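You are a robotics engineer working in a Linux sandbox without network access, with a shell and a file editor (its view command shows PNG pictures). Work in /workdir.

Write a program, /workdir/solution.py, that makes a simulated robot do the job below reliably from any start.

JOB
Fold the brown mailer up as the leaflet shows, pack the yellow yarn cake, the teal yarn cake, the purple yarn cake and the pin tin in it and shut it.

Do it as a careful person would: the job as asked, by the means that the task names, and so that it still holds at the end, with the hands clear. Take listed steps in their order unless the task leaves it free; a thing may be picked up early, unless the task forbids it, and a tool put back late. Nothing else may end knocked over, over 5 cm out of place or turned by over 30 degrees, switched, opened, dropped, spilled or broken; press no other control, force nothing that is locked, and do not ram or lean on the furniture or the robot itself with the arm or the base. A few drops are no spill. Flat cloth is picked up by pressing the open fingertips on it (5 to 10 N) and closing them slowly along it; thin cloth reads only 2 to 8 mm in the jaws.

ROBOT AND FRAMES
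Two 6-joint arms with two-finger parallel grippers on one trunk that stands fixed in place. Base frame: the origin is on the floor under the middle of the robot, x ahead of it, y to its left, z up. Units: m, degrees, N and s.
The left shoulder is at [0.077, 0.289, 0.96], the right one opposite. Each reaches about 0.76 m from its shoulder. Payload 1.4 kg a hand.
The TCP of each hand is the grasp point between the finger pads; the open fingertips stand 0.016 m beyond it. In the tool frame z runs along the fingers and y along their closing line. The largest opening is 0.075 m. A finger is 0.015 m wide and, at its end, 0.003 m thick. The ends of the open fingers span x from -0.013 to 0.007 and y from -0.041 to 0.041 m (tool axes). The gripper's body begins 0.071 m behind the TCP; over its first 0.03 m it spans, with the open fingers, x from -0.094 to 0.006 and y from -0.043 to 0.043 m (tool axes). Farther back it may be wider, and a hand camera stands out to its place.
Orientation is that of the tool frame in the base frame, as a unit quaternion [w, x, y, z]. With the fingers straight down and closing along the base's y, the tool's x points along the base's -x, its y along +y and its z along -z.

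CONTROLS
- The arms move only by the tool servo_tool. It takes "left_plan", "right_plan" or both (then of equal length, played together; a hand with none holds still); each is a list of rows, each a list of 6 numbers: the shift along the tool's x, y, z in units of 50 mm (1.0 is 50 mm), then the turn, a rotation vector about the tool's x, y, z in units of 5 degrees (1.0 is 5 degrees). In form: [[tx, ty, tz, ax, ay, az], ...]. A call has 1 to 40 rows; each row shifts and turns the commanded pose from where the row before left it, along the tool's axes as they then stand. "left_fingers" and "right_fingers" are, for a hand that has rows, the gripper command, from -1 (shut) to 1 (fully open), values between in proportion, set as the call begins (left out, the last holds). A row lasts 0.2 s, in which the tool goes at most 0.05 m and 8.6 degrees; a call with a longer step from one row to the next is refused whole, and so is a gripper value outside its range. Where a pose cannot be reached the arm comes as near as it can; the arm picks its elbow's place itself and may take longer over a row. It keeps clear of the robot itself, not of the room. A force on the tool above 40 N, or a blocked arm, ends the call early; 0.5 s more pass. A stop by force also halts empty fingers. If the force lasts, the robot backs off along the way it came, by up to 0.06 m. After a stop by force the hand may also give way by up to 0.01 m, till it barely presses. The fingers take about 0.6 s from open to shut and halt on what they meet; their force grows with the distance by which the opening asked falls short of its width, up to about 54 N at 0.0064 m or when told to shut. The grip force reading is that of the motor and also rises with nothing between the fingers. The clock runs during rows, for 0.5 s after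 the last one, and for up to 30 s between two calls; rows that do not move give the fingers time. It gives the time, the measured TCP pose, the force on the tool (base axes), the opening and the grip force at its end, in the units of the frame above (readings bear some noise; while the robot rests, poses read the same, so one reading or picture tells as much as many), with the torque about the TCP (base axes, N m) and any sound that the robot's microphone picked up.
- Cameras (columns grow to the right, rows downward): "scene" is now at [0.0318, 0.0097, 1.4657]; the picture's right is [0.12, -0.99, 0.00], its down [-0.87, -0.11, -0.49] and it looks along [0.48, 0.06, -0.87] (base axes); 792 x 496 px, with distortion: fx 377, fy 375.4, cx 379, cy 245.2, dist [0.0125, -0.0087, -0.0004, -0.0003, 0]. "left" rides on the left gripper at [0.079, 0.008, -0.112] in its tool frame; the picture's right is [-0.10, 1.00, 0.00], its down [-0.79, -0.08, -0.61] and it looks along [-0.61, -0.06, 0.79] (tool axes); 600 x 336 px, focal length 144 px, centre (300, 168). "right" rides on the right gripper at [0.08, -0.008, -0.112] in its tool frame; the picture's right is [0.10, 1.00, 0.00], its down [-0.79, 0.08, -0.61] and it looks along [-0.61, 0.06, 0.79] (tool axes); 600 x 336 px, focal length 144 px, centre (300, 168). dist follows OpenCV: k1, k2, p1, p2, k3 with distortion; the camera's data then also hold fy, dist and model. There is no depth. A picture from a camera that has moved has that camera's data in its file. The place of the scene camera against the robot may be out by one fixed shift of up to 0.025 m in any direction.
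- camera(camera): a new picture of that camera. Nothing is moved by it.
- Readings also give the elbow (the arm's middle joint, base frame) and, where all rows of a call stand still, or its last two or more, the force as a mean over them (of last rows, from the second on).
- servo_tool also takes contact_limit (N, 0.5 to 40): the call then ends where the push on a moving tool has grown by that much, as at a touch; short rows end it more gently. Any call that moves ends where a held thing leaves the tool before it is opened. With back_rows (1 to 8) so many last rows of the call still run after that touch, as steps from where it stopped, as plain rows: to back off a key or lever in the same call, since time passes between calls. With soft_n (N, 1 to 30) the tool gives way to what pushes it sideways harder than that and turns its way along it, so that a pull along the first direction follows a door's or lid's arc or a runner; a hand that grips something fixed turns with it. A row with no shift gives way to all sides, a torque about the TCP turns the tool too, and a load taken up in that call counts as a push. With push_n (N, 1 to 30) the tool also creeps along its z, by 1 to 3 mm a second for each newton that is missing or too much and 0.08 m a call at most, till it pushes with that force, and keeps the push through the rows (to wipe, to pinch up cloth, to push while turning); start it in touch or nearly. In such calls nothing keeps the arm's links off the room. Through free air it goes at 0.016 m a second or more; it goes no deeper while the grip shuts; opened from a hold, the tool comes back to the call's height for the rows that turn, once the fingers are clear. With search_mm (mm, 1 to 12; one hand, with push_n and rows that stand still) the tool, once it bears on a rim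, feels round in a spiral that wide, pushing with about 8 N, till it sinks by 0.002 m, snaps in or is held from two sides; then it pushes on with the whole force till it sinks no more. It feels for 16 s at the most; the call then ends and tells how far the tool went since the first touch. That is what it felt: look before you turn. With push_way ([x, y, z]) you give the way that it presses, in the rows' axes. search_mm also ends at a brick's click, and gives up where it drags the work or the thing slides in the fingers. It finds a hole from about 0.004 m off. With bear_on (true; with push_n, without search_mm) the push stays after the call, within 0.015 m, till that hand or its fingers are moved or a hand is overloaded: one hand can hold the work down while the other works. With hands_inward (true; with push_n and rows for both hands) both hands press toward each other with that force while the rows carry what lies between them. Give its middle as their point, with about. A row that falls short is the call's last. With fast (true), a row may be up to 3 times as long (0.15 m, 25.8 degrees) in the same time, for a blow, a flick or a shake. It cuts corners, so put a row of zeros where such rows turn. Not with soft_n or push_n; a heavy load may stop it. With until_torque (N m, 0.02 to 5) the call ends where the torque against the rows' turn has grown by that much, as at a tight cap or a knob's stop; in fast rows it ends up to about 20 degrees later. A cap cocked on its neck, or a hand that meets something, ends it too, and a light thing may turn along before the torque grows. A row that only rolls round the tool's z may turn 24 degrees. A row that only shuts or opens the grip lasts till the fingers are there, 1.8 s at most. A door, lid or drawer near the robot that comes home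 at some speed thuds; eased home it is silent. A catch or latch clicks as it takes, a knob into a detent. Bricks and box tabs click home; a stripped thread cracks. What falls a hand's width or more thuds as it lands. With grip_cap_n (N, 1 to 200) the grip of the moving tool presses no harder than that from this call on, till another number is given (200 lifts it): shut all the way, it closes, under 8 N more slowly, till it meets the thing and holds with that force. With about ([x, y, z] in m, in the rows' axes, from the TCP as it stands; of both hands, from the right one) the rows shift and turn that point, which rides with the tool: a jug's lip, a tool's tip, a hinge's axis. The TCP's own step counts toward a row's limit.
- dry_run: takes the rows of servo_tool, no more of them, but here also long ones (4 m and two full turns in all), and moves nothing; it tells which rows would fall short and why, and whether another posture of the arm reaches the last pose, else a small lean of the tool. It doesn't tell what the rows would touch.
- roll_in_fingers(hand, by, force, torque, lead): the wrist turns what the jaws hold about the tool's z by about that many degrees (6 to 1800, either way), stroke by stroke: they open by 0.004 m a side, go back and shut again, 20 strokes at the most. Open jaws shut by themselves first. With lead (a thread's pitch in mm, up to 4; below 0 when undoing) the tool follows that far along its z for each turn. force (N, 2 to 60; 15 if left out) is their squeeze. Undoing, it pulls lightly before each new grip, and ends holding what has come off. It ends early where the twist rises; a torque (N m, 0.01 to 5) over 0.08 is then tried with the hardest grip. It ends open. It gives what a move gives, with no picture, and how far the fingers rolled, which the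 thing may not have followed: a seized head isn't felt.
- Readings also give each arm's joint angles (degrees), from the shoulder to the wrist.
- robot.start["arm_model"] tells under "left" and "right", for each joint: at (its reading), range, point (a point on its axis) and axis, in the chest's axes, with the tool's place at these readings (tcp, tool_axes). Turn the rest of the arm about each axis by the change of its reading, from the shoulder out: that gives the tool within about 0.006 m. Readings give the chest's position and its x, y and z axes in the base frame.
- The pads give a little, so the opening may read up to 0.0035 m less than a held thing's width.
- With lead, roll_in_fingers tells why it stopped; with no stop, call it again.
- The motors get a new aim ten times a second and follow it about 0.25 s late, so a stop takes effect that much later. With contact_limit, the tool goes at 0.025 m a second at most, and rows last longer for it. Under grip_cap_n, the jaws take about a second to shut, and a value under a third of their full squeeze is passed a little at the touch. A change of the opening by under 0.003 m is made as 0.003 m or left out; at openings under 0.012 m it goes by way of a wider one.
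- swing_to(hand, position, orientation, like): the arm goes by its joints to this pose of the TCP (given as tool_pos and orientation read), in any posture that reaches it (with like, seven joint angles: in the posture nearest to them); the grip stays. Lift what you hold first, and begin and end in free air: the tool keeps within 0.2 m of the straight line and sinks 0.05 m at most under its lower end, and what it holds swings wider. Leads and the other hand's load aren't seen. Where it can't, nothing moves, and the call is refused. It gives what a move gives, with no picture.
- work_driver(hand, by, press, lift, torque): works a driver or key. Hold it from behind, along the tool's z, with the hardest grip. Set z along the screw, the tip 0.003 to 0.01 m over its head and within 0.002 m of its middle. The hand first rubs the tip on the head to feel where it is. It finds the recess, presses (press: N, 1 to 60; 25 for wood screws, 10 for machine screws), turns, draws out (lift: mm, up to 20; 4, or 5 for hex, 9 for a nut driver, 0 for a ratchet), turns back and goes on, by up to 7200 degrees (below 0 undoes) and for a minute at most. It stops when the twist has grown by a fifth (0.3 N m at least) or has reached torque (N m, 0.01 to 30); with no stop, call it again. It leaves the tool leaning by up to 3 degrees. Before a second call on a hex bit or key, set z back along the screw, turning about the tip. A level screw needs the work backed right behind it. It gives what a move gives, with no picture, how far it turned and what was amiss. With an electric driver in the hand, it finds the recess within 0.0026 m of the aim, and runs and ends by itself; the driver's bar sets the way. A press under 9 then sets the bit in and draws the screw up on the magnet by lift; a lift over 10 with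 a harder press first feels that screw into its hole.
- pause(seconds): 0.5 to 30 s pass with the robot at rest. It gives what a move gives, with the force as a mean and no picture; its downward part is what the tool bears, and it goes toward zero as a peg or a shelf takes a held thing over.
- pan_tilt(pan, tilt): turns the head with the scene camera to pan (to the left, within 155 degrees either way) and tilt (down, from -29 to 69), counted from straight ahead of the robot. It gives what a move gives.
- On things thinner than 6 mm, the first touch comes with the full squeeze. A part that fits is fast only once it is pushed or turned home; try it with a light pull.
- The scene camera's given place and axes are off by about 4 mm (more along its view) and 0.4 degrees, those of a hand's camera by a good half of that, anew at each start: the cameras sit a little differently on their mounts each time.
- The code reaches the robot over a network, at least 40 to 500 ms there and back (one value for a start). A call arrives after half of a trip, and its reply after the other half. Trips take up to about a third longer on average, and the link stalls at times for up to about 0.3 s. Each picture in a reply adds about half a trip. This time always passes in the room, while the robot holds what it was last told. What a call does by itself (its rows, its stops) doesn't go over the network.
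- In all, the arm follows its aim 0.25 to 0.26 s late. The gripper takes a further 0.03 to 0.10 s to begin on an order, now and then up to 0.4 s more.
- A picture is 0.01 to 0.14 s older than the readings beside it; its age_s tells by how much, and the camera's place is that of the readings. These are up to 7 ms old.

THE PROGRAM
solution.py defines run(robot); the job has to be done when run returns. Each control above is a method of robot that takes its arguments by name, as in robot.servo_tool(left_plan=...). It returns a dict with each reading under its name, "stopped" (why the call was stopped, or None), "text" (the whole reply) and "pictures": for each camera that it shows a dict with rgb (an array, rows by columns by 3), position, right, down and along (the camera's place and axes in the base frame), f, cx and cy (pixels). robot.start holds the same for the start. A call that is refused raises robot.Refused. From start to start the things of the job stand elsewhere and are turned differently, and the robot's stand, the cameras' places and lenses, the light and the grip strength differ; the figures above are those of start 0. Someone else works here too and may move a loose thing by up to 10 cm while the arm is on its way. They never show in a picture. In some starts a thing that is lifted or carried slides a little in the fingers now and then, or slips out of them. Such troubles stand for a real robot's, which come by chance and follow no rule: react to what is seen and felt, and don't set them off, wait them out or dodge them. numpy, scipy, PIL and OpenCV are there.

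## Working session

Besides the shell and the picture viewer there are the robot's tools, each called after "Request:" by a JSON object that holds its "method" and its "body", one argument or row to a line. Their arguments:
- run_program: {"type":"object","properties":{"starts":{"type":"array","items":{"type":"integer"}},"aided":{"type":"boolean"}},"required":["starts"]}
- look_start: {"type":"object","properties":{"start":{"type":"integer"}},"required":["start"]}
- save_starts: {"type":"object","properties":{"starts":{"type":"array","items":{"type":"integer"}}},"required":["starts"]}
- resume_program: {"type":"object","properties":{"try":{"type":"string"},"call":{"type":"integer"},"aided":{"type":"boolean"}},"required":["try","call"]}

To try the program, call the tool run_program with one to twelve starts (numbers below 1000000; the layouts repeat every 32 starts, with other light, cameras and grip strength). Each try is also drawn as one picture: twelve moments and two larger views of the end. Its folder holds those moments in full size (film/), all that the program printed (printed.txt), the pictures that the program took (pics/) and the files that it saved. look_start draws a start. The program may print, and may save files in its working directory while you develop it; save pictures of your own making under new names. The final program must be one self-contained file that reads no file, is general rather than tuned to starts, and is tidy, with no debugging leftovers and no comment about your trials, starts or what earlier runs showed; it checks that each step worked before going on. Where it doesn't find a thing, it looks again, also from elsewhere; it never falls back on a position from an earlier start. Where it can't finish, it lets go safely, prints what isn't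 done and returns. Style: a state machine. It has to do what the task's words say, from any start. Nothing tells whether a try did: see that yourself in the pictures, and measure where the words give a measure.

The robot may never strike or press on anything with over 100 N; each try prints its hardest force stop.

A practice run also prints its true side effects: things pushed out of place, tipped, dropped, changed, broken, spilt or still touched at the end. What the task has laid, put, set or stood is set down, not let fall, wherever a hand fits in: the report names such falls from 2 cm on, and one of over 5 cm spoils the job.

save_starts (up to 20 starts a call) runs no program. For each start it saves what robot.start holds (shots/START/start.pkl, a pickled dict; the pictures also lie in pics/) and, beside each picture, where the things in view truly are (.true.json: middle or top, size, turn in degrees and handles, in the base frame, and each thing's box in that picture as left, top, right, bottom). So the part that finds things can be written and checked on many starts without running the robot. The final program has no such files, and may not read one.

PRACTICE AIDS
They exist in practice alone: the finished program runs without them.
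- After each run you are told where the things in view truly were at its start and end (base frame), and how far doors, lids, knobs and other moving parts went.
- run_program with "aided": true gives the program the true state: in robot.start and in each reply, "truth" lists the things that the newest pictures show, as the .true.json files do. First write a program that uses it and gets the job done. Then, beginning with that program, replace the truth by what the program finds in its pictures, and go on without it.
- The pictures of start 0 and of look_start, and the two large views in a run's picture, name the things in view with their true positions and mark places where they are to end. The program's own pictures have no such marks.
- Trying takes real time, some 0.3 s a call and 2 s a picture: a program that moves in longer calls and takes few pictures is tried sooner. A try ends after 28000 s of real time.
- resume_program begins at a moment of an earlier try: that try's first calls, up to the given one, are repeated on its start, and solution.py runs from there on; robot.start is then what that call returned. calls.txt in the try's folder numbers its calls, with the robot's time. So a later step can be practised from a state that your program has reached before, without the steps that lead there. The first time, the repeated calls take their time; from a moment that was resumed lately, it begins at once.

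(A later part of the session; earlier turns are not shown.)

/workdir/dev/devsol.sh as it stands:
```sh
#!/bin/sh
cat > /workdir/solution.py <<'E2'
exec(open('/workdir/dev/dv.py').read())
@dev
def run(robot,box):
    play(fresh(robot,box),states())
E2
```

Request:
{"method": "run_program", "body": {
  "starts": [421,426,433,434,438,440]
}}

```text
start 421: the program ran to its end; ended at 1448 s after 683 calls; force stops 0; side effects: none; picture: runs/150_start421/film.png
truly, at the start (base frame, m): brown mailer middle [0.305, 0.003, 0.721], turned -83.0 degrees; yellow yarn cake middle [0.519, -0.19, 0.734], turned 77.0 degrees; brown mailer inside top [0.309, 0.003, 0.723], turned -83.0 degrees; teal yarn cake middle [0.401, -0.26, 0.734], turned 45.0 degrees; purple yarn cake middle [0.265, 0.35, 0.734], turned -54.0 degrees; pin tin middle [0.317, 0.266, 0.73], turned 155.0 degrees; brown mailer left wall top middle [0.285, 0.156, 0.721], turned to 0.0 degrees (shut 90.0, open 0.0); brown mailer left outer wall middle [0.289, 0.127, 0.721], turned to -0.0 degrees (shut 90.0, open 0.0); brown mailer left inner wall middle [0.282, 0.185, 0.721], turned to 0.0 degrees (shut 90.0, open 0.0); brown mailer left back ear middle [0.369, 0.13, 0.721], turned to 0.0 degrees (shut 90.0, open 0.0); brown mailer left front ear middle [0.212, 0.11, 0.721], turned to -0.0 degrees (shut 90.0, open 0.0); brown mailer left lid wing middle [0.451, 0.128, 0.721], turned to 0.0 degrees (shut 90.0, open 0.0); brown mailer back wall middle [0.385, 0.013, 0.721], turned to -0.0 degrees (shut 90.0, open 0.0); brown mailer front wall middle [0.225, -0.008, 0.721], turned to 0.0 degrees (shut 90.0, open 0.0); brown mailer right inner wall middle [0.328, -0.18, 0.721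], turned to 0.0 degrees (shut 90.0, open 0.0); brown mailer lid middle [0.463, 0.023, 0.721], turned to -0.0 degrees (shut 90.0, open 0.0)
truly, at the end (base frame, m): teal yarn cake middle [0.408, -0.082, 0.737], turned 90.0 degrees; pin tin middle [0.433, -0.035, 0.733], turned 154.0 degrees; leaflet middle [0.574, 0.417, 0.853], turned -73.0 degrees; brown mailer right wall top middle [0.414, -0.116, 0.775], turned to 90.1 degrees (shut 90.0, open 0.0); brown mailer right outer wall middle [0.414, -0.119, 0.748], turned to 89.5 degrees (shut 90.0, open 0.0); brown mailer right inner wall middle [0.413, -0.112, 0.748], turned to 89.1 degrees (shut 90.0, open 0.0); brown mailer left wall top middle [0.41, 0.075, 0.774], turned to 92.1 degrees (shut 90.0, open 0.0); brown mailer left outer wall middle [0.41, 0.078, 0.748], turned to 89.5 degrees (shut 90.0, open 0.0); brown mailer left inner wall middle [0.41, 0.071, 0.748], turned to 87.1 degrees (shut 90.0, open 0.0); brown mailer left lid wing middle [0.411, 0.067, 0.753], turned to 88.8 degrees (shut 90.0, open 0.0)
truly, parts that move: brown mailer left wall top turns from 90 (shut) to 0 (open) degrees: 0 at the start, -0.1 to 98.3 on the way, 92.1 at the end; brown mailer left outer wall turns from 90 (shut) to 0 (open) degrees: -0 at the start, -0.1 to 90.5 on the way, 89.5 at the end; brown mailer left inner wall turns from 90 (shut) to 0 (open) degrees: 0 at the start, 0 to 89 on the way, 87.1 at the end; brown mailer left back ear turns from 90 (shut) to 0 (open) degrees: 0 at the start, -1 to 144.3 on the way, 89.5 at the end; brown mailer left front ear turns from 90 (shut) to 0 (open) degrees: -0 at the start, -10.7 to 156.6 on the way, 89.5 at the end; brown mailer left lid wing turns from 90 (shut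) to 0 (open) degrees: 0 at the start, 0 to 159.3 on the way, 88.8 at the end; brown mailer back wall turns from 90 (shut) to 0 (open) degrees: -0 at the start, -0.6 to 137.6 on the way, 91.1 at the end; brown mailer front wall turns from 90 (shut) to 0 (open) degrees: 0 at the start, 0 to 139.8 on the way, 89.3 at the end
Could not gauge the arms at the work place: the pin tin slipped from the fingers
The mailer is folded, packed and shut.

start 426: the program ran to its end; ended at 1408 s after 659 calls; force stops 0; side effects: none; picture: runs/150_start426/film.png
truly, at the start (base frame, m): brown mailer middle [0.461, -0.019, 0.721], turned -106.0 degrees; yellow yarn cake middle [0.307, -0.309, 0.734], turned 152.0 degrees; brown mailer inside top [0.464, -0.02, 0.723], turned -106.0 degrees; teal yarn cake middle [0.485, -0.289, 0.734], turned 24.0 degrees; purple yarn cake middle [0.386, 0.265, 0.734], turned 99.0 degrees; pin tin middle [0.476, 0.401, 0.73], turned -67.0 degrees; brown mailer right front ear middle [0.352, -0.111, 0.721], turned to -0.0 degrees (shut 90.0, open 0.0); brown mailer right wall top middle [0.417, -0.168, 0.721], turned to 0.0 degrees (shut 90.0, open 0.0); brown mailer right outer wall middle [0.426, -0.139, 0.721], turned to -0.0 degrees (shut 90.0, open 0.0); brown mailer right inner wall middle [0.409, -0.196, 0.721], turned to 0.0 degrees (shut 90.0, open 0.0); brown mailer front wall middle [0.384, 0.004, 0.721], turned to 0.0 degrees (shut 90.0, open 0.0); brown mailer left front ear middle [0.418, 0.117, 0.721], turned to -0.0 degrees (shut 90.0, open 0.0); brown mailer right back ear middle [0.504, -0.155, 0.721], turned to 0.0 degrees (shut 90.0, open 0.0); brown mailer left outer wall middle [0.495,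 0.101, 0.721], turned to -0.0 degrees (shut 90.0, open 0.0); brown mailer left wall top middle [0.504, 0.13, 0.721], turned to 0.0 degrees (shut 90.0, open 0.0); brown mailer left inner wall middle [0.512, 0.158, 0.721], turned to 0.0 degrees (shut 90.0, open 0.0)
truly, at the end (base frame, m): yellow yarn cake middle [0.44, -0.028, 0.737], turned -178.0 degrees; purple yarn cake middle [0.42, 0.013, 0.737], turned 27.0 degrees; brown mailer right wall top middle [0.42, -0.105, 0.775], turned to 89.2 degrees (shut 90.0, open 0.0); brown mailer right outer wall middle [0.42, -0.108, 0.748], turned to 89.5 degrees (shut 90.0, open 0.0); brown mailer right inner wall middle [0.42, -0.101, 0.749], turned to 90.0 degrees (shut 90.0, open 0.0); brown mailer left wall top middle [0.421, 0.086, 0.774], turned to 92.3 degrees (shut 90.0, open 0.0); brown mailer left outer wall middle [0.421, 0.089, 0.748], turned to 89.5 degrees (shut 90.0, open 0.0); brown mailer left inner wall middle [0.421, 0.082, 0.748], turned to 86.9 degrees (shut 90.0, open 0.0); leaflet middle [0.711, 0.371, 0.853], turned -97.0 degrees
truly, parts that move: brown mailer right front ear turns from 90 (shut) to 0 (open) degrees: -0 at the start, -13.1 to 149.1 on the way, 89.5 at the end; brown mailer right wall top turns from 90 (shut) to 0 (open) degrees: 0 at the start, -0.2 to 94 on the way, 89.2 at the end; brown mailer right outer wall turns from 90 (shut) to 0 (open) degrees: -0 at the start, -0.1 to 91.9 on the way, 89.5 at the end; brown mailer right inner wall turns from 90 (shut) to 0 (open) degrees: 0 at the start, 0 to 99.6 on the way, 90 at the end; brown mailer front wall turns from 90 (shut) to 0 (open) degrees: 0 at the start, 0 to 140.9 on the way, 89.4 at the end; brown mailer left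 front ear turns from 90 (shut) to 0 (open) degrees: -0 at the start, -13.1 to 158.1 on the way, 89.5 at the end; brown mailer right back ear turns from 90 (shut) to 0 (open) degrees: 0 at the start, -6 to 147.9 on the way, 89.5 at the end; brown mailer left outer wall turns from 90 (shut) to 0 (open) degrees: -0 at the start, -0.4 to 90.5 on the way, 89.5 at the end
The mailer is folded, packed and shut.

start 433: the program ran to its end; ended at 1523 s after 668 calls; force stops 0; side effects: none; picture: runs/150_start433/film.png
truly, at the start (base frame, m): brown mailer middle [0.338, -0.087, 0.721], turned -105.0 degrees; yellow yarn cake middle [0.297, -0.374, 0.734], turned 97.0 degrees; brown mailer inside top [0.341, -0.088, 0.723], turned -105.0 degrees; teal yarn cake middle [0.476, -0.395, 0.734], turned -128.0 degrees; purple yarn cake middle [0.487, 0.2, 0.734], turned 55.0 degrees; pin tin middle [0.321, 0.263, 0.73], turned -59.0 degrees; brown mailer right wall top middle [0.297, -0.236, 0.721], turned to 0.0 degrees (shut 90.0, open 0.0); brown mailer right inner wall middle [0.289, -0.265, 0.721], turned to 0.0 degrees (shut 90.0, open 0.0); brown mailer left front ear middle [0.292, 0.048, 0.721], turned to -0.0 degrees (shut 90.0, open 0.0); brown mailer right outer wall middle [0.305, -0.208, 0.721], turned to -0.0 degrees (shut 90.0, open 0.0); brown mailer right back ear middle [0.383, -0.222, 0.721], turned to 0.0 degrees (shut 90.0, open 0.0); brown mailer left outer wall middle [0.37, 0.034, 0.721], turned to -0.0 degrees (shut 90.0, open 0.0); brown mailer front wall middle [0.26, -0.066, 0.721], turned to 0.0 degrees (shut 90.0, open 0.0); brown mailer right front ear middle [0.23, -0.18, 0.721], turned to -0.0 degrees (shut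 90.0, open 0.0); brown mailer left wall top middle [0.378, 0.063, 0.721], turned to 0.0 degrees (shut 90.0, open 0.0); brown mailer left inner wall middle [0.386, 0.091, 0.721], turned to 0.0 degrees (shut 90.0, open 0.0)
truly, at the end (base frame, m): brown mailer middle [0.394, -0.015, 0.721], turned -90.0 degrees; yellow yarn cake middle [0.41, -0.034, 0.737], turned 123.0 degrees; pin tin middle [0.394, 0.005, 0.733], turned -101.0 degrees; brown mailer right wall top middle [0.394, -0.111, 0.775], turned to 88.1 degrees (shut 90.0, open 0.0); brown mailer right outer wall middle [0.394, -0.114, 0.748], turned to 89.5 degrees (shut 90.0, open 0.0); brown mailer right inner wall middle [0.394, -0.107, 0.749], turned to 91.1 degrees (shut 90.0, open 0.0); brown mailer left wall top middle [0.394, 0.08, 0.774], turned to 92.1 degrees (shut 90.0, open 0.0); leaflet middle [0.64, 0.342, 0.853], turned -92.0 degrees; brown mailer left outer wall middle [0.394, 0.083, 0.748], turned to 89.5 degrees (shut 90.0, open 0.0); brown mailer left inner wall middle [0.394, 0.076, 0.748], turned to 87.1 degrees (shut 90.0, open 0.0); brown mailer front wall middle [0.34, -0.015, 0.748], turned to 89.4 degrees (shut 90.0, open 0.0); brown mailer lid middle [0.394, -0.015, 0.772], turned to 91.5 degrees (shut 90.0, open 0.0)
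truly, parts that move: brown mailer right wall top turns from 90 (shut) to 0 (open) degrees: 0 at the start, -0.2 to 94 on the way, 88.1 at the end; brown mailer right inner wall turns from 90 (shut) to 0 (open) degrees: 0 at the start, 0 to 112 on the way, 91.1 at the end; brown mailer left front ear turns from 90 (shut) to 0 (open) degrees: -0 at the start, -5.4 to 157.7 on the way, 89.5 at the end; brown mailer right outer wall turns from 90 (shut) to 0 (open) degrees: -0 at the start, -0.1 to 91.9 on the way, 89.5 at the end; brown mailer right back ear turns from 90 (shut) to 0 (open) degrees: 0 at the start, -6.2 to 142.6 on the way, 89.5 at the end; brown mailer left outer wall turns from 90 (shut) to 0 (open) degrees: -0 at the start, -0.2 to 90.5 on the way, 89.5 at the end; brown mailer front wall turns from 90 (shut) to 0 (open) degrees: 0 at the start, 0 to 137.3 on the way, 89.4 at the end; brown mailer right front ear turns from 90 (shut) to 0 (open) degrees: -0 at the start, -5.4 to 158.4 on the way, 89.5 at the end
The mailer is folded, packed and shut.

start 434: the program ran to its end; ended at 1598 s after 770 calls; force stops 0; side effects: none; picture: runs/150_start434/film.png
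truly, at the start (base frame, m): brown mailer middle [0.301, -0.089, 0.721], turned -100.0 degrees; yellow yarn cake middle [0.253, -0.349, 0.734], turned 115.0 degrees; brown mailer inside top [0.304, -0.089, 0.723], turned -100.0 degrees; teal yarn cake middle [0.44, -0.342, 0.734], turned -105.0 degrees; purple yarn cake middle [0.259, 0.227, 0.734], turned 70.0 degrees; pin tin middle [0.362, 0.226, 0.73], turned -28.0 degrees; brown mailer left front ear middle [0.243, 0.041, 0.721], turned to -0.0 degrees (shut 90.0, open 0.0); brown mailer left outer wall middle [0.322, 0.035, 0.721], turned to -0.0 degrees (shut 90.0, open 0.0); brown mailer left wall top middle [0.327, 0.064, 0.721], turned to 0.0 degrees (shut 90.0, open 0.0); brown mailer left inner wall middle [0.332, 0.093, 0.721], turned to 0.0 degrees (shut 90.0, open 0.0); brown mailer right inner wall middle [0.269, -0.27, 0.721], turned to 0.0 degrees (shut 90.0, open 0.0); brown mailer right wall top middle [0.274, -0.241, 0.721], turned to 0.0 degrees (shut 90.0, open 0.0); brown mailer right back ear middle [0.358, -0.219, 0.721], turned to 0.0 degrees (shut 90.0, open 0.0); brown mailer right outer wall middle [0.279, -0.212, 0.721], turned to -0.0 degrees (shut 90.0, open 0.0); brown mailer left back ear middle [0.399, 0.015, 0.721], turned to 0.0 degrees (shut 90.0, open 0.0); brown mailer front wall middle [0.221, -0.075, 0.721], turned to 0.0 degrees (shut 90.0, open 0.0)
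truly, at the end (base frame, m): brown mailer middle [0.404, -0.015, 0.721], turned -87.0 degrees; yellow yarn cake middle [0.421, -0.038, 0.737], turned 131.0 degrees; brown mailer inside top [0.408, -0.015, 0.723], turned -87.0 degrees; teal yarn cake middle [0.405, -0.084, 0.737], turned -56.0 degrees; purple yarn cake middle [0.4, 0.002, 0.737], turned 74.0 degrees; brown mailer right lid wing middle [0.411, -0.103, 0.802], turned to 88.5 degrees (shut 90.0, open 0.0); brown mailer right wall top middle [0.408, -0.11, 0.775], turned to 87.2 degrees (shut 90.0, open 0.0); leaflet middle [0.62, 0.349, 0.853], turned -92.0 degrees; brown mailer right outer wall middle [0.408, -0.114, 0.748], turned to 89.5 degrees (shut 90.0, open 0.0); brown mailer left lid wing middle [0.404, 0.073, 0.802], turned to 86.8 degrees (shut 90.0, open 0.0); brown mailer right inner wall middle [0.408, -0.107, 0.749], turned to 92.0 degrees (shut 90.0, open 0.0); brown mailer left wall top middle [0.4, 0.08, 0.774], turned to 92.0 degrees (shut 90.0, open 0.0); brown mailer left outer wall middle [0.4, 0.083, 0.748], turned to 89.5 degrees (shut 90.0, open 0.0); brown mailer left inner wall middle [0.4, 0.076, 0.748], turned to 87.2 degrees (shut 90.0, open 0.0); brown mailer tuck flap middle [0.367, -0.017, 0.844], turned to 71.6 degrees (shut 90.0, open 0.0); brown mailer lid middle [0.422, -0.014, 0.814], turned to 40.9 degrees (shut 90.0, open 0.0)
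truly, parts that move: brown mailer left front ear turns from 90 (shut) to 0 (open) degrees: -0 at the start, -4.5 to 157.4 on the way, 89.5 at the end; brown mailer left outer wall turns from 90 (shut) to 0 (open) degrees: -0 at the start, -0.4 to 90.5 on the way, 89.5 at the end; brown mailer left wall top turns from 90 (shut) to 0 (open) degrees: 0 at the start, -0.2 to 98.2 on the way, 92 at the end; brown mailer left inner wall turns from 90 (shut) to 0 (open) degrees: 0 at the start, 0 to 88.6 on the way, 87.2 at the end; brown mailer right inner wall turns from 90 (shut) to 0 (open) degrees: 0 at the start, 0 to 128.3 on the way, 92 at the end; brown mailer right wall top turns from 90 (shut) to 0 (open) degrees: 0 at the start, -0.2 to 94 on the way, 87.2 at the end; brown mailer right back ear turns from 90 (shut) to 0 (open) degrees: 0 at the start, -6.8 to 143.2 on the way, 89.5 at the end; brown mailer right outer wall turns from 90 (shut) to 0 (open) degrees: -0 at the start, -0.1 to 91.6 on the way, 89.5 at the end
Could not roll the right wall over: the tabs of the right wall did not click into the floor
Could not pack the fourth thing: the fingers did not get down round the teal yarn cake
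Could not pack the fourth thing: the fingers did not get down round the teal yarn cake
Could not tuck the lid in: the tuck flap did not go in behind the front wall
Could not tuck the lid in: the lid hangs too low for the fingers to roll its tuck flap under
Could not tuck the lid in: the lid hangs too low for the fingers to roll its tuck flap under
Could not tuck the lid in: the lid hangs too low for the fingers to roll its tuck flap under
Not done: tuck the lid in; press the lid shut

start 438: the program ran to its end; ended at 1991 s after 875 calls; force stops 0; side effects: none; picture: runs/150_start438/film.png
truly, at the start (base frame, m): brown mailer middle [0.409, -0.106, 0.721], turned -71.0 degrees; yellow yarn cake middle [0.573, -0.306, 0.734], turned -164.0 degrees; brown mailer inside top [0.413, -0.105, 0.723], turned -71.0 degrees; teal yarn cake middle [0.331, -0.372, 0.734], turned 157.0 degrees; purple yarn cake middle [0.468, 0.158, 0.734], turned -18.0 degrees; pin tin middle [0.413, 0.345, 0.73], turned -143.0 degrees; leaflet middle [0.662, 0.287, 0.853], turned -95.0 degrees; brown mailer right front ear middle [0.373, -0.244, 0.721], turned to -0.0 degrees (shut 90.0, open 0.0); brown mailer right inner wall middle [0.469, -0.281, 0.721], turned to 0.0 degrees (shut 90.0, open 0.0); brown mailer right wall top middle [0.459, -0.253, 0.721], turned to 0.0 degrees (shut 90.0, open 0.0); brown mailer right outer wall middle [0.45, -0.225, 0.721], turned to -0.0 degrees (shut 90.0, open 0.0)
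truly, at the end (base frame, m): brown mailer middle [0.398, -0.02, 0.721], turned -89.0 degrees; yellow yarn cake middle [0.392, -0.075, 0.737], turned -119.0 degrees; brown mailer inside top [0.402, -0.02, 0.723], turned -89.0 degrees; teal yarn cake middle [0.418, -0.036, 0.737], turned -157.0 degrees; purple yarn cake middle [0.413, 0.039, 0.737], turned -61.0 degrees; pin tin middle [0.397, 0.0, 0.733], turned 172.0 degrees; brown mailer right lid wing middle [0.454, -0.124, 0.828], turned to 19.6 degrees (shut 90.0, open 0.0); brown mailer right wall top middle [0.399, -0.115, 0.775], turned to 90.5 degrees (shut 90.0, open 0.0); brown mailer right outer wall middle [0.399, -0.118, 0.748], turned to 89.5 degrees (shut 90.0, open 0.0); brown mailer right inner wall middle [0.399, -0.111, 0.748], turned to 88.8 degrees (shut 90.0, open 0.0); brown mailer left lid wing middle [0.438, 0.068, 0.83], turned to 88.2 degrees (shut 90.0, open 0.0); brown mailer left wall top middle [0.396, 0.075, 0.774], turned to 92.1 degrees (shut 90.0, open 0.0); brown mailer left outer wall middle [0.396, 0.079, 0.748], turned to 89.5 degrees (shut 90.0, open 0.0); brown mailer left inner wall middle [0.396, 0.071, 0.748], turned to 87.1 degrees (shut 90.0, open 0.0); leaflet middle [0.662, 0.287, 0.853], turned -95.0 degrees; brown mailer tuck flap middle [0.469, -0.019, 0.901], turned to 1.4 degrees (shut 90.0, open 0.0)
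truly, parts that move: brown mailer right front ear turns from 90 (shut) to 0 (open) degrees: -0 at the start, -4.6 to 158.9 on the way, 89.5 at the end; brown mailer right inner wall turns from 90 (shut) to 0 (open) degrees: 0 at the start, 0 to 119.8 on the way, 88.8 at the end; brown mailer right wall top turns from 90 (shut) to 0 (open) degrees: 0 at the start, -0.3 to 93.9 on the way, 90.5 at the end; brown mailer right outer wall turns from 90 (shut) to 0 (open) degrees: -0 at the start, -0.1 to 91 on the way, 89.5 at the end; brown mailer front wall turns from 90 (shut) to 0 (open) degrees: 0 at the start, 0 to 136.9 on the way, 89.5 at the end; brown mailer right back ear turns from 90 (shut) to 0 (open) degrees: 0 at the start, -13.4 to 143.5 on the way, 89.5 at the end; brown mailer left inner wall turns from 90 (shut) to 0 (open) degrees: 0 at the start, 0 to 105.2 on the way, 87.1 at the end; brown mailer left wall top turns from 90 (shut) to 0 (open) degrees: 0 at the start, -2.2 to 94 on the way, 92.1 at the end
Could not raise the back wall: the back stands at 51 degrees only
Could not roll the right wall over: the tabs of the right wall did not click into the floor
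Could not roll the right wall over: the tabs of the right wall did not click into the floor
Could not fold the right wing: the right wing stands at 21 degrees only
Could not fold the right wing: the right wing stands at 20 degrees only
Could not fold the right wing: the right wing stands at 18 degrees only
Could not fold the right wing: the right wing stands at 21 degrees only
Not done: fold the right wing; fold the tuck flap; tuck the lid in; press the lid shut

start 440: the program ran to its end; ended at 1071 s after 572 calls; force stops 0; side effects: none; picture: runs/150_start440/film.png
truly, at the start (base frame, m): brown mailer middle [0.396, -0.044, 0.721], turned -65.0 degrees; yellow yarn cake middle [0.659, -0.209, 0.734], turned -48.0 degrees; brown mailer inside top [0.4, -0.042, 0.723], turned -65.0 degrees; teal yarn cake middle [0.431, -0.323, 0.734], turned 26.0 degrees; purple yarn cake middle [0.487, 0.314, 0.734], turned -143.0 degrees; pin tin middle [0.442, 0.184, 0.73], turned 71.0 degrees; brown mailer front wall middle [0.323, -0.078, 0.721], turned to 0.0 degrees (shut 90.0, open 0.0); brown mailer left inner wall middle [0.318, 0.123, 0.721], turned to 0.0 degrees (shut 90.0, open 0.0); brown mailer right front ear middle [0.374, -0.185, 0.721], turned to -0.0 degrees (shut 90.0, open 0.0); brown mailer left wall top middle [0.331, 0.096, 0.721], turned to 0.0 degrees (shut 90.0, open 0.0); brown mailer left outer wall middle [0.343, 0.069, 0.721], turned to -0.0 degrees (shut 90.0, open 0.0); brown mailer left front ear middle [0.274, 0.03, 0.721], turned to -0.0 degrees (shut 90.0, open 0.0); brown mailer right outer wall middle [0.449, -0.157, 0.721], turned to -0.0 degrees (shut 90.0, open 0.0); brown mailer left back ear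 middle [0.418, 0.097, 0.721], turned to 0.0 degrees (shut 90.0, open 0.0); brown mailer right wall top middle [0.461, -0.184, 0.721], turned to 0.0 degrees (shut 90.0, open 0.0); brown mailer right inner wall middle [0.474, -0.211, 0.721], turned to 0.0 degrees (shut 90.0, open 0.0)
truly, at the end (base frame, m): brown mailer middle [0.409, -0.017, 0.721], turned -90.0 degrees; yellow yarn cake middle [0.659, -0.209, 0.734], turned -48.0 degrees; brown mailer inside top [0.413, -0.017, 0.723], turned -90.0 degrees; teal yarn cake middle [0.401, -0.386, 0.734], turned 27.0 degrees; purple yarn cake middle [0.427, 0.04, 0.737], turned 169.0 degrees; pin tin middle [0.407, 0.002, 0.733], turned 27.0 degrees; brown mailer right lid wing middle [0.457, -0.123, 0.828], turned to 15.8 degrees (shut 90.0, open 0.0); brown mailer right wall top middle [0.409, -0.112, 0.774], turned to 90.7 degrees (shut 90.0, open 0.0); brown mailer right front ear middle [0.378, -0.112, 0.747], turned to 89.5 degrees (shut 90.0, open 0.0); brown mailer right outer wall middle [0.409, -0.116, 0.748], turned to 89.5 degrees (shut 90.0, open 0.0); brown mailer right inner wall middle [0.409, -0.108, 0.748], turned to 88.5 degrees (shut 90.0, open 0.0); brown mailer left lid wing middle [0.463, 0.089, 0.828], turned to 0.0 degrees (shut 90.0, open 0.0); brown mailer left wall top middle [0.409, 0.078, 0.774], turned to 92.4 degrees (shut 90.0, open 0.0); brown mailer left outer wall middle [0.409, 0.081, 0.748], turned to 89.5 degrees (shut 90.0, open 0.0); brown mailer left inner wall middle [0.409, 0.074, 0.748], turned to 86.8 degrees (shut 90.0, open 0.0); brown mailer tuck flap middle [0.463, -0.017, 0.902], turned to 0.2 degrees (shut 90.0, open 0.0)
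truly, parts that move: brown mailer front wall turns from 90 (shut) to 0 (open) degrees: 0 at the start, 0 to 135.5 on the way, 89.7 at the end; brown mailer left inner wall turns from 90 (shut) to 0 (open) degrees: 0 at the start, 0 to 98.7 on the way, 86.8 at the end; brown mailer right front ear turns from 90 (shut) to 0 (open) degrees: -0 at the start, -2.2 to 156.5 on the way, 89.5 at the end; brown mailer left wall top turns from 90 (shut) to 0 (open) degrees: 0 at the start, -0.2 to 98.4 on the way, 92.4 at the end; brown mailer left outer wall turns from 90 (shut) to 0 (open) degrees: -0 at the start, -0.1 to 90.5 on the way, 89.5 at the end; brown mailer left front ear turns from 90 (shut) to 0 (open) degrees: -0 at the start, -2.2 to 155.4 on the way, 89.5 at the end; brown mailer right outer wall turns from 90 (shut) to 0 (open) degrees: -0 at the start, -0.2 to 92.5 on the way, 89.5 at the end; brown mailer left back ear turns from 90 (shut) to 0 (open) degrees: 0 at the start, -1 to 149.4 on the way, 89.5 at the end
Could not pack the third thing: the fingers did not get down round the yellow yarn cake
Could not pack the third thing: the fingers did not get down round the yellow yarn cake
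Could not pack the third thing: the fingers did not get down round the yellow yarn cake
Could not pack the third thing: the fingers did not get down round the yellow yarn cake
Not done: pack the third thing; pack the fourth thing; fold the left wing; fold the right wing; fold the tuck flap; tuck the lid in; press the lid shut
```

```bash
cd /workdir; ls runs/150_start434; head -5 runs/150_start440/calls.txt | cut -c1-300; tail -45 runs/150_start440/calls.txt | cut -c1-220; ls runs/150_start440/pics | tail -30
```

```text
calls.txt
film
film.png
pics
printed.txt
solution.py
1 2.4 s servo_tool
2 3.2 s swing_to
3 4.0 s swing_to
4 5.1 s pan_tilt
5 5.1 s camera
528 1014.5 s dry_run
529 1014.6 s dry_run
530 1019.2 s servo_tool
531 1019.2 s camera
532 1021.9 s servo_tool
533 1023.0 s servo_tool
534 1024.2 s servo_tool
535 1025.5 s servo_tool
536 1026.9 s servo_tool
537 1029.5 s servo_tool
538 1032.5 s servo_tool
539 1032.6 s camera
540 1032.9 s camera
541 1033.0 s camera
542 1033.3 s dry_run
543 1033.7 s dry_run
544 1033.7 s dry_run
545 1033.8 s dry_run
546 1033.8 s dry_run
547 1038.5 s servo_tool
548 1038.5 s camera
549 1041.1 s servo_tool
550 1042.3 s servo_tool
551 1043.5 s servo_tool
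552 1044.8 s servo_tool
553 1046.2 s servo_tool
554 1048.8 s servo_tool
555 1051.6 s servo_tool
556 1051.6 s camera
557 1051.9 s camera
558 1052.1 s camera
559 1052.4 s dry_run
560 1052.8 s dry_run
561 1052.9 s dry_run
562 1053.0 s dry_run
563 1053.0 s dry_run
564 1057.6 s servo_tool
565 1057.7 s camera
566 1060.3 s servo_tool
567 1061.6 s servo_tool
568 1063.0 s servo_tool
569 1064.3 s servo_tool
570 1065.7 s servo_tool
571 1068.3 s servo_tool
572 1071.2 s servo_tool
550_scene.json
550_scene.png
551_scene.json
551_scene.png
558_right.json
558_right.png
566_scene.json
566_scene.png
567_scene.json
567_scene.png
568_scene.json
568_scene.png
575_right.json
575_right.png
583_scene.json
583_scene.png
584_scene.json
584_scene.png
585_scene.json
585_scene.png
592_right.json
592_right.png
600_scene.json
600_scene.png
601_scene.json
601_scene.png
602_scene.json
602_scene.png
609_right.json
609_right.png
```

View /workdir/runs/150_start434/film.png

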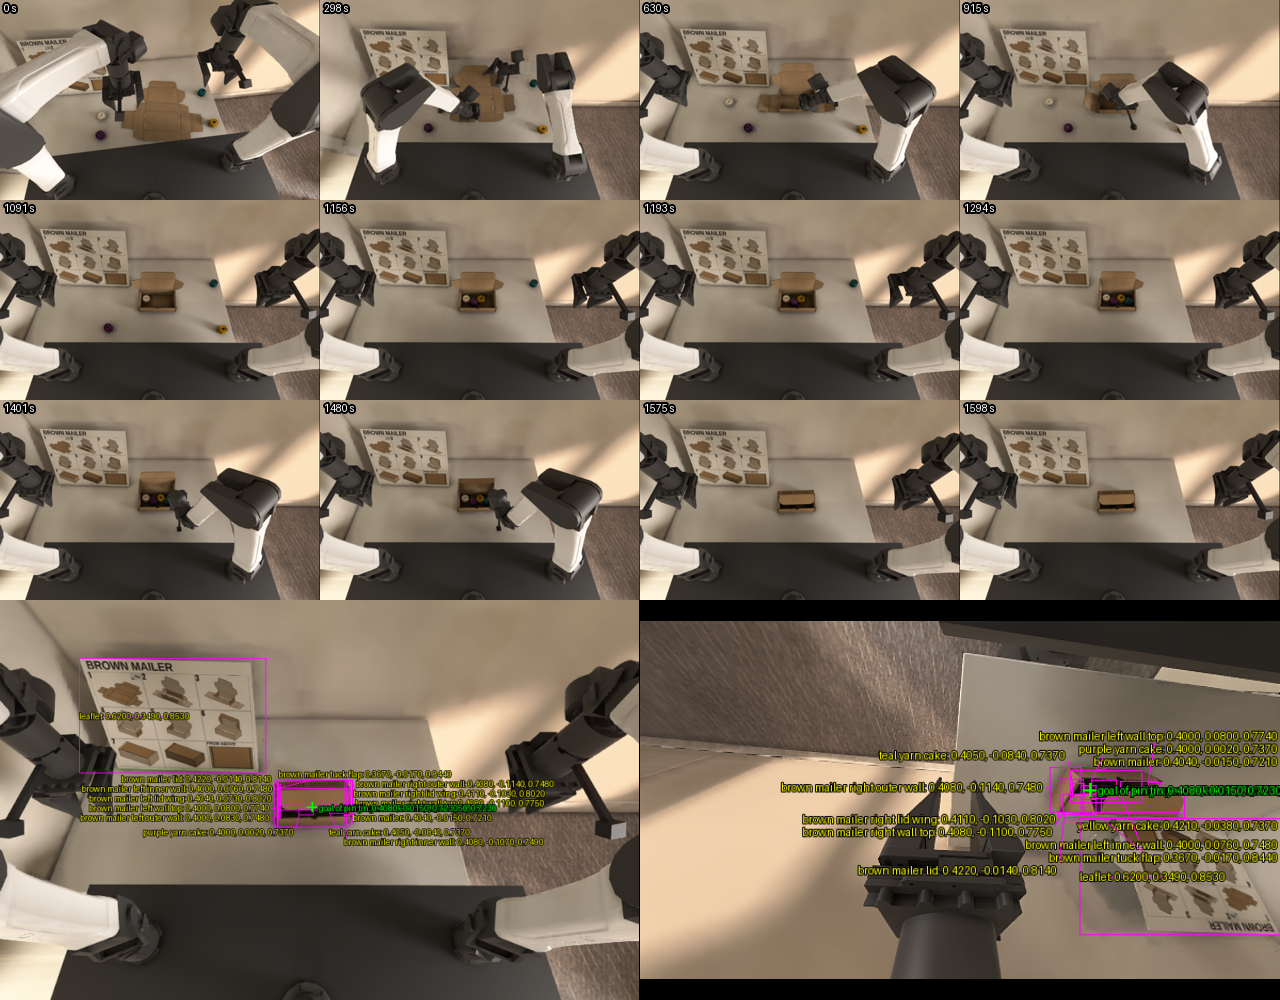

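```bash
cd /workdir && sh dev/devsol.sh && cat solution.py
```

```text
exec(open('/workdir/dev/dv.py').read())
@dev
def run(robot,box):
    play(fresh(robot,box),states())
```

Request:
{"method": "run_program", "body": {
  "starts": [434,438,440,442],
  "aided": true
}}

```text
start 434: the program ran to its end; ended at 1521 s after 738 calls; force stops 0; side effects: none; picture: runs/151_start434/film.png
truly, at the start (base frame, m): brown mailer middle [0.301, -0.089, 0.721], turned -100.0 degrees; yellow yarn cake middle [0.253, -0.349, 0.734], turned 115.0 degrees; brown mailer inside top [0.304, -0.089, 0.723], turned -100.0 degrees; teal yarn cake middle [0.44, -0.342, 0.734], turned -105.0 degrees; purple yarn cake middle [0.259, 0.227, 0.734], turned 70.0 degrees; pin tin middle [0.362, 0.226, 0.73], turned -28.0 degrees; brown mailer left front ear middle [0.243, 0.041, 0.721], turned to -0.0 degrees (shut 90.0, open 0.0); brown mailer left outer wall middle [0.322, 0.035, 0.721], turned to -0.0 degrees (shut 90.0, open 0.0); brown mailer left wall top middle [0.327, 0.064, 0.721], turned to 0.0 degrees (shut 90.0, open 0.0); brown mailer left inner wall middle [0.332, 0.093, 0.721], turned to 0.0 degrees (shut 90.0, open 0.0); brown mailer right inner wall middle [0.269, -0.27, 0.721], turned to 0.0 degrees (shut 90.0, open 0.0); brown mailer right wall top middle [0.274, -0.241, 0.721], turned to 0.0 degrees (shut 90.0, open 0.0); brown mailer right back ear middle [0.358, -0.219, 0.721], turned to 0.0 degrees (shut 90.0, open 0.0); brown mailer right outer wall middle [0.279, -0.212, 0.721], turned to -0.0 degrees (shut 90.0, open 0.0); brown mailer left back ear middle [0.399, 0.015, 0.721], turned to 0.0 degrees (shut 90.0, open 0.0);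 brown mailer front wall middle [0.221, -0.075, 0.721], turned to 0.0 degrees (shut 90.0, open 0.0)
truly, at the end (base frame, m): brown mailer middle [0.405, -0.014, 0.721], turned -89.0 degrees; yellow yarn cake middle [0.424, -0.035, 0.737], turned 124.0 degrees; teal yarn cake middle [0.401, -0.076, 0.737], turned -58.0 degrees; purple yarn cake middle [0.399, 0.004, 0.737], turned 58.0 degrees; brown mailer right wall top middle [0.406, -0.109, 0.775], turned to 88.9 degrees (shut 90.0, open 0.0); leaflet middle [0.62, 0.349, 0.853], turned -92.0 degrees; brown mailer right outer wall middle [0.406, -0.112, 0.748], turned to 89.5 degrees (shut 90.0, open 0.0); brown mailer right inner wall middle [0.406, -0.105, 0.749], turned to 90.4 degrees (shut 90.0, open 0.0); brown mailer right lid wing middle [0.406, -0.101, 0.753], turned to 90.0 degrees (shut 90.0, open 0.0); brown mailer left wall top middle [0.403, 0.082, 0.774], turned to 92.4 degrees (shut 90.0, open 0.0); brown mailer left outer wall middle [0.403, 0.085, 0.748], turned to 89.5 degrees (shut 90.0, open 0.0); brown mailer left inner wall middle [0.403, 0.078, 0.748], turned to 86.8 degrees (shut 90.0, open 0.0)
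truly, parts that move: brown mailer left front ear turns from 90 (shut) to 0 (open) degrees: -0 at the start, -10.8 to 160.5 on the way, 89.5 at the end; brown mailer left outer wall turns from 90 (shut) to 0 (open) degrees: -0 at the start, -0.1 to 90.6 on the way, 89.5 at the end; brown mailer left wall top turns from 90 (shut) to 0 (open) degrees: 0 at the start, -0.2 to 98.4 on the way, 92.4 at the end; brown mailer left inner wall turns from 90 (shut) to 0 (open) degrees: 0 at the start, 0 to 96.2 on the way, 86.8 at the end; brown mailer right inner wall turns from 90 (shut) to 0 (open) degrees: 0 at the start, 0 to 93.7 on the way, 90.4 at the end; brown mailer right wall top turns from 90 (shut) to 0 (open) degrees: 0 at the start, -0.2 to 94.1 on the way, 88.9 at the end; brown mailer right back ear turns from 90 (shut) to 0 (open) degrees: 0 at the start, -6.8 to 143.6 on the way, 89.5 at the end; brown mailer right outer wall turns from 90 (shut) to 0 (open) degrees: -0 at the start, -0.1 to 92 on the way, 89.5 at the end
Could not fold the left wing: the left wing stands at 86 degrees only
Could not fold the right wing: the right wing stands at 85 degrees only
The mailer is folded, packed and shut.
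END call 738

start 438: the program ran to its end; ended at 1523 s after 660 calls; force stops 0; side effects: none; picture: runs/151_start438/film.png
truly, at the start (base frame, m): brown mailer middle [0.409, -0.106, 0.721], turned -71.0 degrees; yellow yarn cake middle [0.573, -0.306, 0.734], turned -164.0 degrees; brown mailer inside top [0.413, -0.105, 0.723], turned -71.0 degrees; teal yarn cake middle [0.331, -0.372, 0.734], turned 157.0 degrees; purple yarn cake middle [0.468, 0.158, 0.734], turned -18.0 degrees; pin tin middle [0.413, 0.345, 0.73], turned -143.0 degrees; leaflet middle [0.662, 0.287, 0.853], turned -95.0 degrees; brown mailer right front ear middle [0.373, -0.244, 0.721], turned to -0.0 degrees (shut 90.0, open 0.0); brown mailer right inner wall middle [0.469, -0.281, 0.721], turned to 0.0 degrees (shut 90.0, open 0.0); brown mailer right wall top middle [0.459, -0.253, 0.721], turned to 0.0 degrees (shut 90.0, open 0.0); brown mailer right outer wall middle [0.45, -0.225, 0.721], turned to -0.0 degrees (shut 90.0, open 0.0)
truly, at the end (base frame, m): teal yarn cake middle [0.426, -0.034, 0.737], turned -158.0 degrees; pin tin middle [0.405, 0.003, 0.733], turned 175.0 degrees; brown mailer right wall top middle [0.412, -0.11, 0.775], turned to 88.5 degrees (shut 90.0, open 0.0); brown mailer right outer wall middle [0.412, -0.113, 0.748], turned to 89.5 degrees (shut 90.0, open 0.0); brown mailer right inner wall middle [0.412, -0.106, 0.749], turned to 90.8 degrees (shut 90.0, open 0.0); brown mailer right lid wing middle [0.413, -0.102, 0.753], turned to 89.5 degrees (shut 90.0, open 0.0); brown mailer left wall top middle [0.409, 0.081, 0.774], turned to 92.3 degrees (shut 90.0, open 0.0); brown mailer left outer wall middle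 [0.409, 0.084, 0.748], turned to 89.5 degrees (shut 90.0, open 0.0); brown mailer left inner wall middle [0.409, 0.077, 0.748], turned to 86.9 degrees (shut 90.0, open 0.0); leaflet middle [0.662, 0.288, 0.853], turned -95.0 degrees
truly, parts that move: brown mailer right front ear turns from 90 (shut) to 0 (open) degrees: -0 at the start, -20.1 to 158.6 on the way, 89.5 at the end; brown mailer right inner wall turns from 90 (shut) to 0 (open) degrees: 0 at the start, 0 to 100.8 on the way, 90.8 at the end; brown mailer right wall top turns from 90 (shut) to 0 (open) degrees: 0 at the start, -0.2 to 97.8 on the way, 88.5 at the end; brown mailer right outer wall turns from 90 (shut) to 0 (open) degrees: -0 at the start, -0.1 to 91.5 on the way, 89.5 at the end; brown mailer front wall turns from 90 (shut) to 0 (open) degrees: 0 at the start, 0 to 143.5 on the way, 89.3 at the end; brown mailer right back ear turns from 90 (shut) to 0 (open) degrees: 0 at the start, -4.4 to 142.7 on the way, 89.5 at the end; brown mailer left inner wall turns from 90 (shut) to 0 (open) degrees: 0 at the start, 0 to 109.2 on the way, 86.9 at the end; brown mailer left wall top turns from 90 (shut) to 0 (open) degrees: 0 at the start, -0.1 to 94 on the way, 92.3 at the end
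The mailer is folded, packed and shut.
END call 660

start 440: the program ran to its end; ended at 1163 s after 614 calls; force stops 1, the hardest at 193 N; side effects: none; picture: runs/151_start440/film.png
truly, at the start (base frame, m): brown mailer middle [0.396, -0.044, 0.721], turned -65.0 degrees; yellow yarn cake middle [0.659, -0.209, 0.734], turned -48.0 degrees; brown mailer inside top [0.4, -0.042, 0.723], turned -65.0 degrees; teal yarn cake middle [0.431, -0.323, 0.734], turned 26.0 degrees; purple yarn cake middle [0.487, 0.314, 0.734], turned -143.0 degrees; pin tin middle [0.442, 0.184, 0.73], turned 71.0 degrees; brown mailer front wall middle [0.323, -0.078, 0.721], turned to 0.0 degrees (shut 90.0, open 0.0); brown mailer left inner wall middle [0.318, 0.123, 0.721], turned to 0.0 degrees (shut 90.0, open 0.0); brown mailer right front ear middle [0.374, -0.185, 0.721], turned to -0.0 degrees (shut 90.0, open 0.0); brown mailer left wall top middle [0.331, 0.096, 0.721], turned to 0.0 degrees (shut 90.0, open 0.0); brown mailer left outer wall middle [0.343, 0.069, 0.721], turned to -0.0 degrees (shut 90.0, open 0.0); brown mailer left front ear middle [0.274, 0.03, 0.721], turned to -0.0 degrees (shut 90.0, open 0.0); brown mailer right outer wall middle [0.449, -0.157, 0.721], turned to -0.0 degrees (shut 90.0, open 0.0); brown mailer left back ear middle [0.418, 0.097, 0.721], turned to 0.0 degrees (shut 90.0, open 0.0); brown mailer right wall top middle [0.461, -0.184, 0.721], turned to 0.0 degrees (shut 90.0, open 0.0); brown mailer right inner wall middle [0.474, -0.211, 0.721], turned to 0.0 degrees (shut 90.0, open 0.0)
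truly, at the end (base frame, m): brown mailer middle [0.388, 0.218, 0.721], turned -133.0 degrees; yellow yarn cake middle [0.462, -0.029, 0.734], turned 7.0 degrees; brown mailer inside top [0.391, 0.215, 0.723], turned -133.0 degrees; teal yarn cake middle [0.401, -0.385, 0.734], turned 27.0 degrees; purple yarn cake middle [0.457, 0.246, 0.737], turned 140.0 degrees; pin tin middle [0.415, 0.202, 0.733], turned -15.0 degrees; door lever middle [0.139, 0.622, 1.021], turned to -0.0 degrees (shut 0.0, open 40.0); brown mailer front wall middle [0.348, 0.255, 0.748], turned to 89.4 degrees (shut 90.0, open 0.0); brown mailer left wall top middle [0.453, 0.287, 0.774], turned to 92.2 degrees (shut 90.0, open 0.0); brown mailer tuck flap middle [0.438, 0.171, 0.901], turned to 0.1 degrees (shut 90.0, open 0.0); brown mailer left inner wall middle [0.45, 0.284, 0.748], turned to 87.0 degrees (shut 90.0, open 0.0); brown mailer left outer wall middle [0.455, 0.29, 0.748], turned to 89.5 degrees (shut 90.0, open 0.0); brown mailer left lid wing middle [0.504, 0.254, 0.828], turned to 0.1 degrees (shut 90.0, open 0.0); brown mailer lid middle [0.431, 0.177, 0.827], turned to -7.3 degrees (shut 90.0, open 0.0); brown mailer right front ear middle [0.3, 0.17, 0.747], turned to 89.5 degrees (shut 90.0, open 0.0); brown mailer right wall top middle [0.322, 0.149, 0.774], turned to 90.7 degrees (shut 90.0, open 0.0)
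truly, parts that move: brown mailer front wall turns from 90 (shut) to 0 (open) degrees: 0 at the start, 0 to 135.6 on the way, 89.4 at the end; brown mailer left inner wall turns from 90 (shut) to 0 (open) degrees: 0 at the start, 0 to 89 on the way, 87 at the end; brown mailer right front ear turns from 90 (shut) to 0 (open) degrees: -0 at the start, -2.3 to 156.9 on the way, 89.5 at the end; brown mailer left wall top turns from 90 (shut) to 0 (open) degrees: 0 at the start, -0.5 to 98.2 on the way, 92.2 at the end; brown mailer left outer wall turns from 90 (shut) to 0 (open) degrees: -0 at the start, -0.2 to 90.6 on the way, 89.5 at the end; brown mailer left front ear turns from 90 (shut) to 0 (open) degrees: -0 at the start, -2.3 to 159.7 on the way, 89.5 at the end; brown mailer right outer wall turns from 90 (shut) to 0 (open) degrees: -0 at the start, -0.1 to 92.7 on the way, 89.5 at the end; brown mailer left back ear turns from 90 (shut) to 0 (open) degrees: 0 at the start, -0.9 to 150.3 on the way, 89.5 at the end
Could not raise the back wall: the back stands at 46 degrees only
Could not pack the first thing: the fingers did not get down round the purple yarn cake
Could not pack the third thing: the fingers did not get down round the yellow yarn cake
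Could not pack the third thing: the yellow yarn cake did not come to stand in its place
Could not pack the third thing: stopped in row 2 (right hand): the force on the tool passed its limit at 193 N (the readings are from after the stop); the commanded pose is now the measured one
Could not pack the third thing: the mailer is not to be seen
Not done: pack the third thing; pack the fourth thing; fold the left wing; fold the right wing; fold the tuck flap; tuck the lid in; press the lid shut
END call 614

start 442: the program ran to its end; ended at 1421 s after 708 calls; force stops 0; side effects: none; picture: runs/151_start442/film.png
truly, at the start (base frame, m): brown mailer middle [0.439, -0.034, 0.721], turned -95.0 degrees; yellow yarn cake middle [0.329, -0.34, 0.734], turned -171.0 degrees; brown mailer inside top [0.443, -0.034, 0.723], turned -95.0 degrees; teal yarn cake middle [0.489, -0.335, 0.734], turned 171.0 degrees; purple yarn cake middle [0.468, 0.294, 0.734], turned -18.0 degrees; pin tin middle [0.337, 0.188, 0.73], turned 138.0 degrees; brown mailer left front ear middle [0.369, 0.09, 0.721], turned to -0.0 degrees (shut 90.0, open 0.0); brown mailer front wall middle [0.359, -0.028, 0.721], turned to 0.0 degrees (shut 90.0, open 0.0); brown mailer left outer wall middle [0.449, 0.09, 0.721], turned to -0.0 degrees (shut 90.0, open 0.0); brown mailer left wall top middle [0.451, 0.12, 0.721], turned to 0.0 degrees (shut 90.0, open 0.0); brown mailer left inner wall middle [0.453, 0.149, 0.721], turned to 0.0 degrees (shut 90.0, open 0.0); brown mailer right front ear middle [0.35, -0.146, 0.721], turned to -0.0 degrees (shut 90.0, open 0.0); brown mailer left back ear middle [0.527, 0.078, 0.721], turned to 0.0 degrees (shut 90.0, open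 0.0); brown mailer back wall middle [0.519, -0.041, 0.721], turned to -0.0 degrees (shut 90.0, open 0.0); brown mailer right outer wall middle [0.429, -0.159, 0.721], turned to -0.0 degrees (shut 90.0, open 0.0); brown mailer right inner wall middle [0.424, -0.218, 0.721], turned to 0.0 degrees (shut 90.0, open 0.0)
truly, at the end (base frame, m): purple yarn cake middle [0.433, -0.035, 0.737], turned -56.0 degrees; brown mailer right wall top middle [0.417, -0.108, 0.775], turned to 89.5 degrees (shut 90.0, open 0.0); brown mailer right outer wall middle [0.417, -0.111, 0.748], turned to 89.5 degrees (shut 90.0, open 0.0); brown mailer right inner wall middle [0.416, -0.104, 0.749], turned to 89.7 degrees (shut 90.0, open 0.0); brown mailer right lid wing middle [0.417, -0.1, 0.753], turned to 88.8 degrees (shut 90.0, open 0.0); brown mailer left wall top middle [0.411, 0.083, 0.774], turned to 92.3 degrees (shut 90.0, open 0.0); leaflet middle [0.653, 0.402, 0.853], turned -92.0 degrees; brown mailer left outer wall middle [0.411, 0.086, 0.748], turned to 89.5 degrees (shut 90.0, open 0.0); brown mailer left inner wall middle [0.411, 0.079, 0.748], turned to 86.9 degrees (shut 90.0, open 0.0)
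truly, parts that move: brown mailer left front ear turns from 90 (shut) to 0 (open) degrees: -0 at the start, -11.8 to 157.7 on the way, 89.5 at the end; brown mailer front wall turns from 90 (shut) to 0 (open) degrees: 0 at the start, 0 to 140.3 on the way, 89.4 at the end; brown mailer left outer wall turns from 90 (shut) to 0 (open) degrees: -0 at the start, -0.1 to 90.5 on the way, 89.5 at the end; brown mailer left wall top turns from 90 (shut) to 0 (open) degrees: 0 at the start, -0.2 to 98.2 on the way, 92.3 at the end; brown mailer left inner wall turns from 90 (shut) to 0 (open) degrees: 0 at the start, 0 to 98.5 on the way, 86.9 at the end; brown mailer right front ear turns from 90 (shut) to 0 (open) degrees: -0 at the start, -11.8 to 156.2 on the way, 89.5 at the end; brown mailer left back ear turns from 90 (shut) to 0 (open) degrees: 0 at the start, -1 to 146.4 on the way, 89.5 at the end; brown mailer back wall turns from 90 (shut) to 0 (open) degrees: -0 at the start, -0.6 to 137.9 on the way, 91 at the end
Could not gauge the arms at the work place: the teal yarn cake slipped from the fingers
The mailer is folded, packed and shut.
END call 708
```

```bash
cd /workdir; sed -n '/pack the first/,$p' runs/151_start440/log.txt | cut -c1-300; sed -n '/raise the back/,/raise the front/p' runs/151_start440/log.txt | cut -c1-200
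```

```text
[488] t982 >> pack the first thing
Could not pack the first thing: the fingers did not get down round the purple yarn cake
  [501] box[412. -24.   0.] e[-3.2 -3.7 -0.2] Li:87/90
[502] t999 >> pack the first thing
  [510] took purple yarn cake left w40.9 at [468.2 350. ] e [-1.8 -5. ]
  [520] box[412. -24.   0.] e[-3.2 -3.7 -0.2]
   packed purple yarn cake [19. 60.] 0
  [521] box[412. -24.   0.] e[-3.1 -3.7 -0.2]
[521] t1029 >> pack the second thing
  [530] took pin tin left w41.2 at [541.9 232.5] e [-1.1 -4.5]
  [540] box[410. -24.   0.] e[-3.2 -3.9 -0.2]
   packed pin tin [ 1. 17.] 0
  [541] box[410. -24.   0.] e[-3.3 -3.9 -0.2]
[541] t1061 >> pack the third thing
  [553] took yellow yarn cake right w41.2 at [ 657.5 -213. ] e [-1.5 -4. ]
Could not pack the third thing: the fingers did not get down round the yellow yarn cake
  [569] box[410. -24.   0.] e[-3.2 -3.9 -0.2]
[570] t1102 >> pack the third thing
  [579] took yellow yarn cake right w40.9 at [ 631.6 -203.6] e [-1.4 -3.6]
  [591] box[386. 124.  -6.] e[-5.4 -2.9 -1. ] Rw:?/14
Could not pack the third thing: the yellow yarn cake did not come to stand in its place
  [593] box[386. 124.  -6.] e[-4.2 -3.5 -0.7]
   ![602] stopped in row 2 (right hand): the force on the tool passed its limit at 193 N (the readings are from after the stop); the commanded pose is now the measured one ['stopped in row 2 (right hand): the force on the tool passed its limit at 193 N (the readings are from after the stop); the com
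Could not pack the third thing: stopped in row 2 (right hand): the force on the tool passed its limit at 193 N (the readings are from after the stop); the commanded pose is now the measured one
Could not pack the third thing: the mailer is not to be seen
Not done: pack the third thing; pack the fourth thing; fold the left wing; fold the right wing; fold the tuck flap; tuck the lid in; press the lid shut
END call 614
[195] t328 >> raise the back wall
  [218] box[396. -17.   4.] e[-3.4 -3.7 -0.1] Rbe:1/3 Rw:19/15 back:?/46
Could not raise the back wall: the back stands at 46 degrees only
  [219] box[396. -17.   4.] e[-3.5 -3.8 -0.1]
[219] t392 >> raise the back wall
  [231] box[394. -18.   3.] e[-4.6 -4.  -0.3] Rbe:-1/1 Rw:19/18 back:?/75 tuck:?/-4
  [232] box[394. -18.   3.] e[-4.7 -3.9 -0.3]
[232] t434 >> raise the front wall
```

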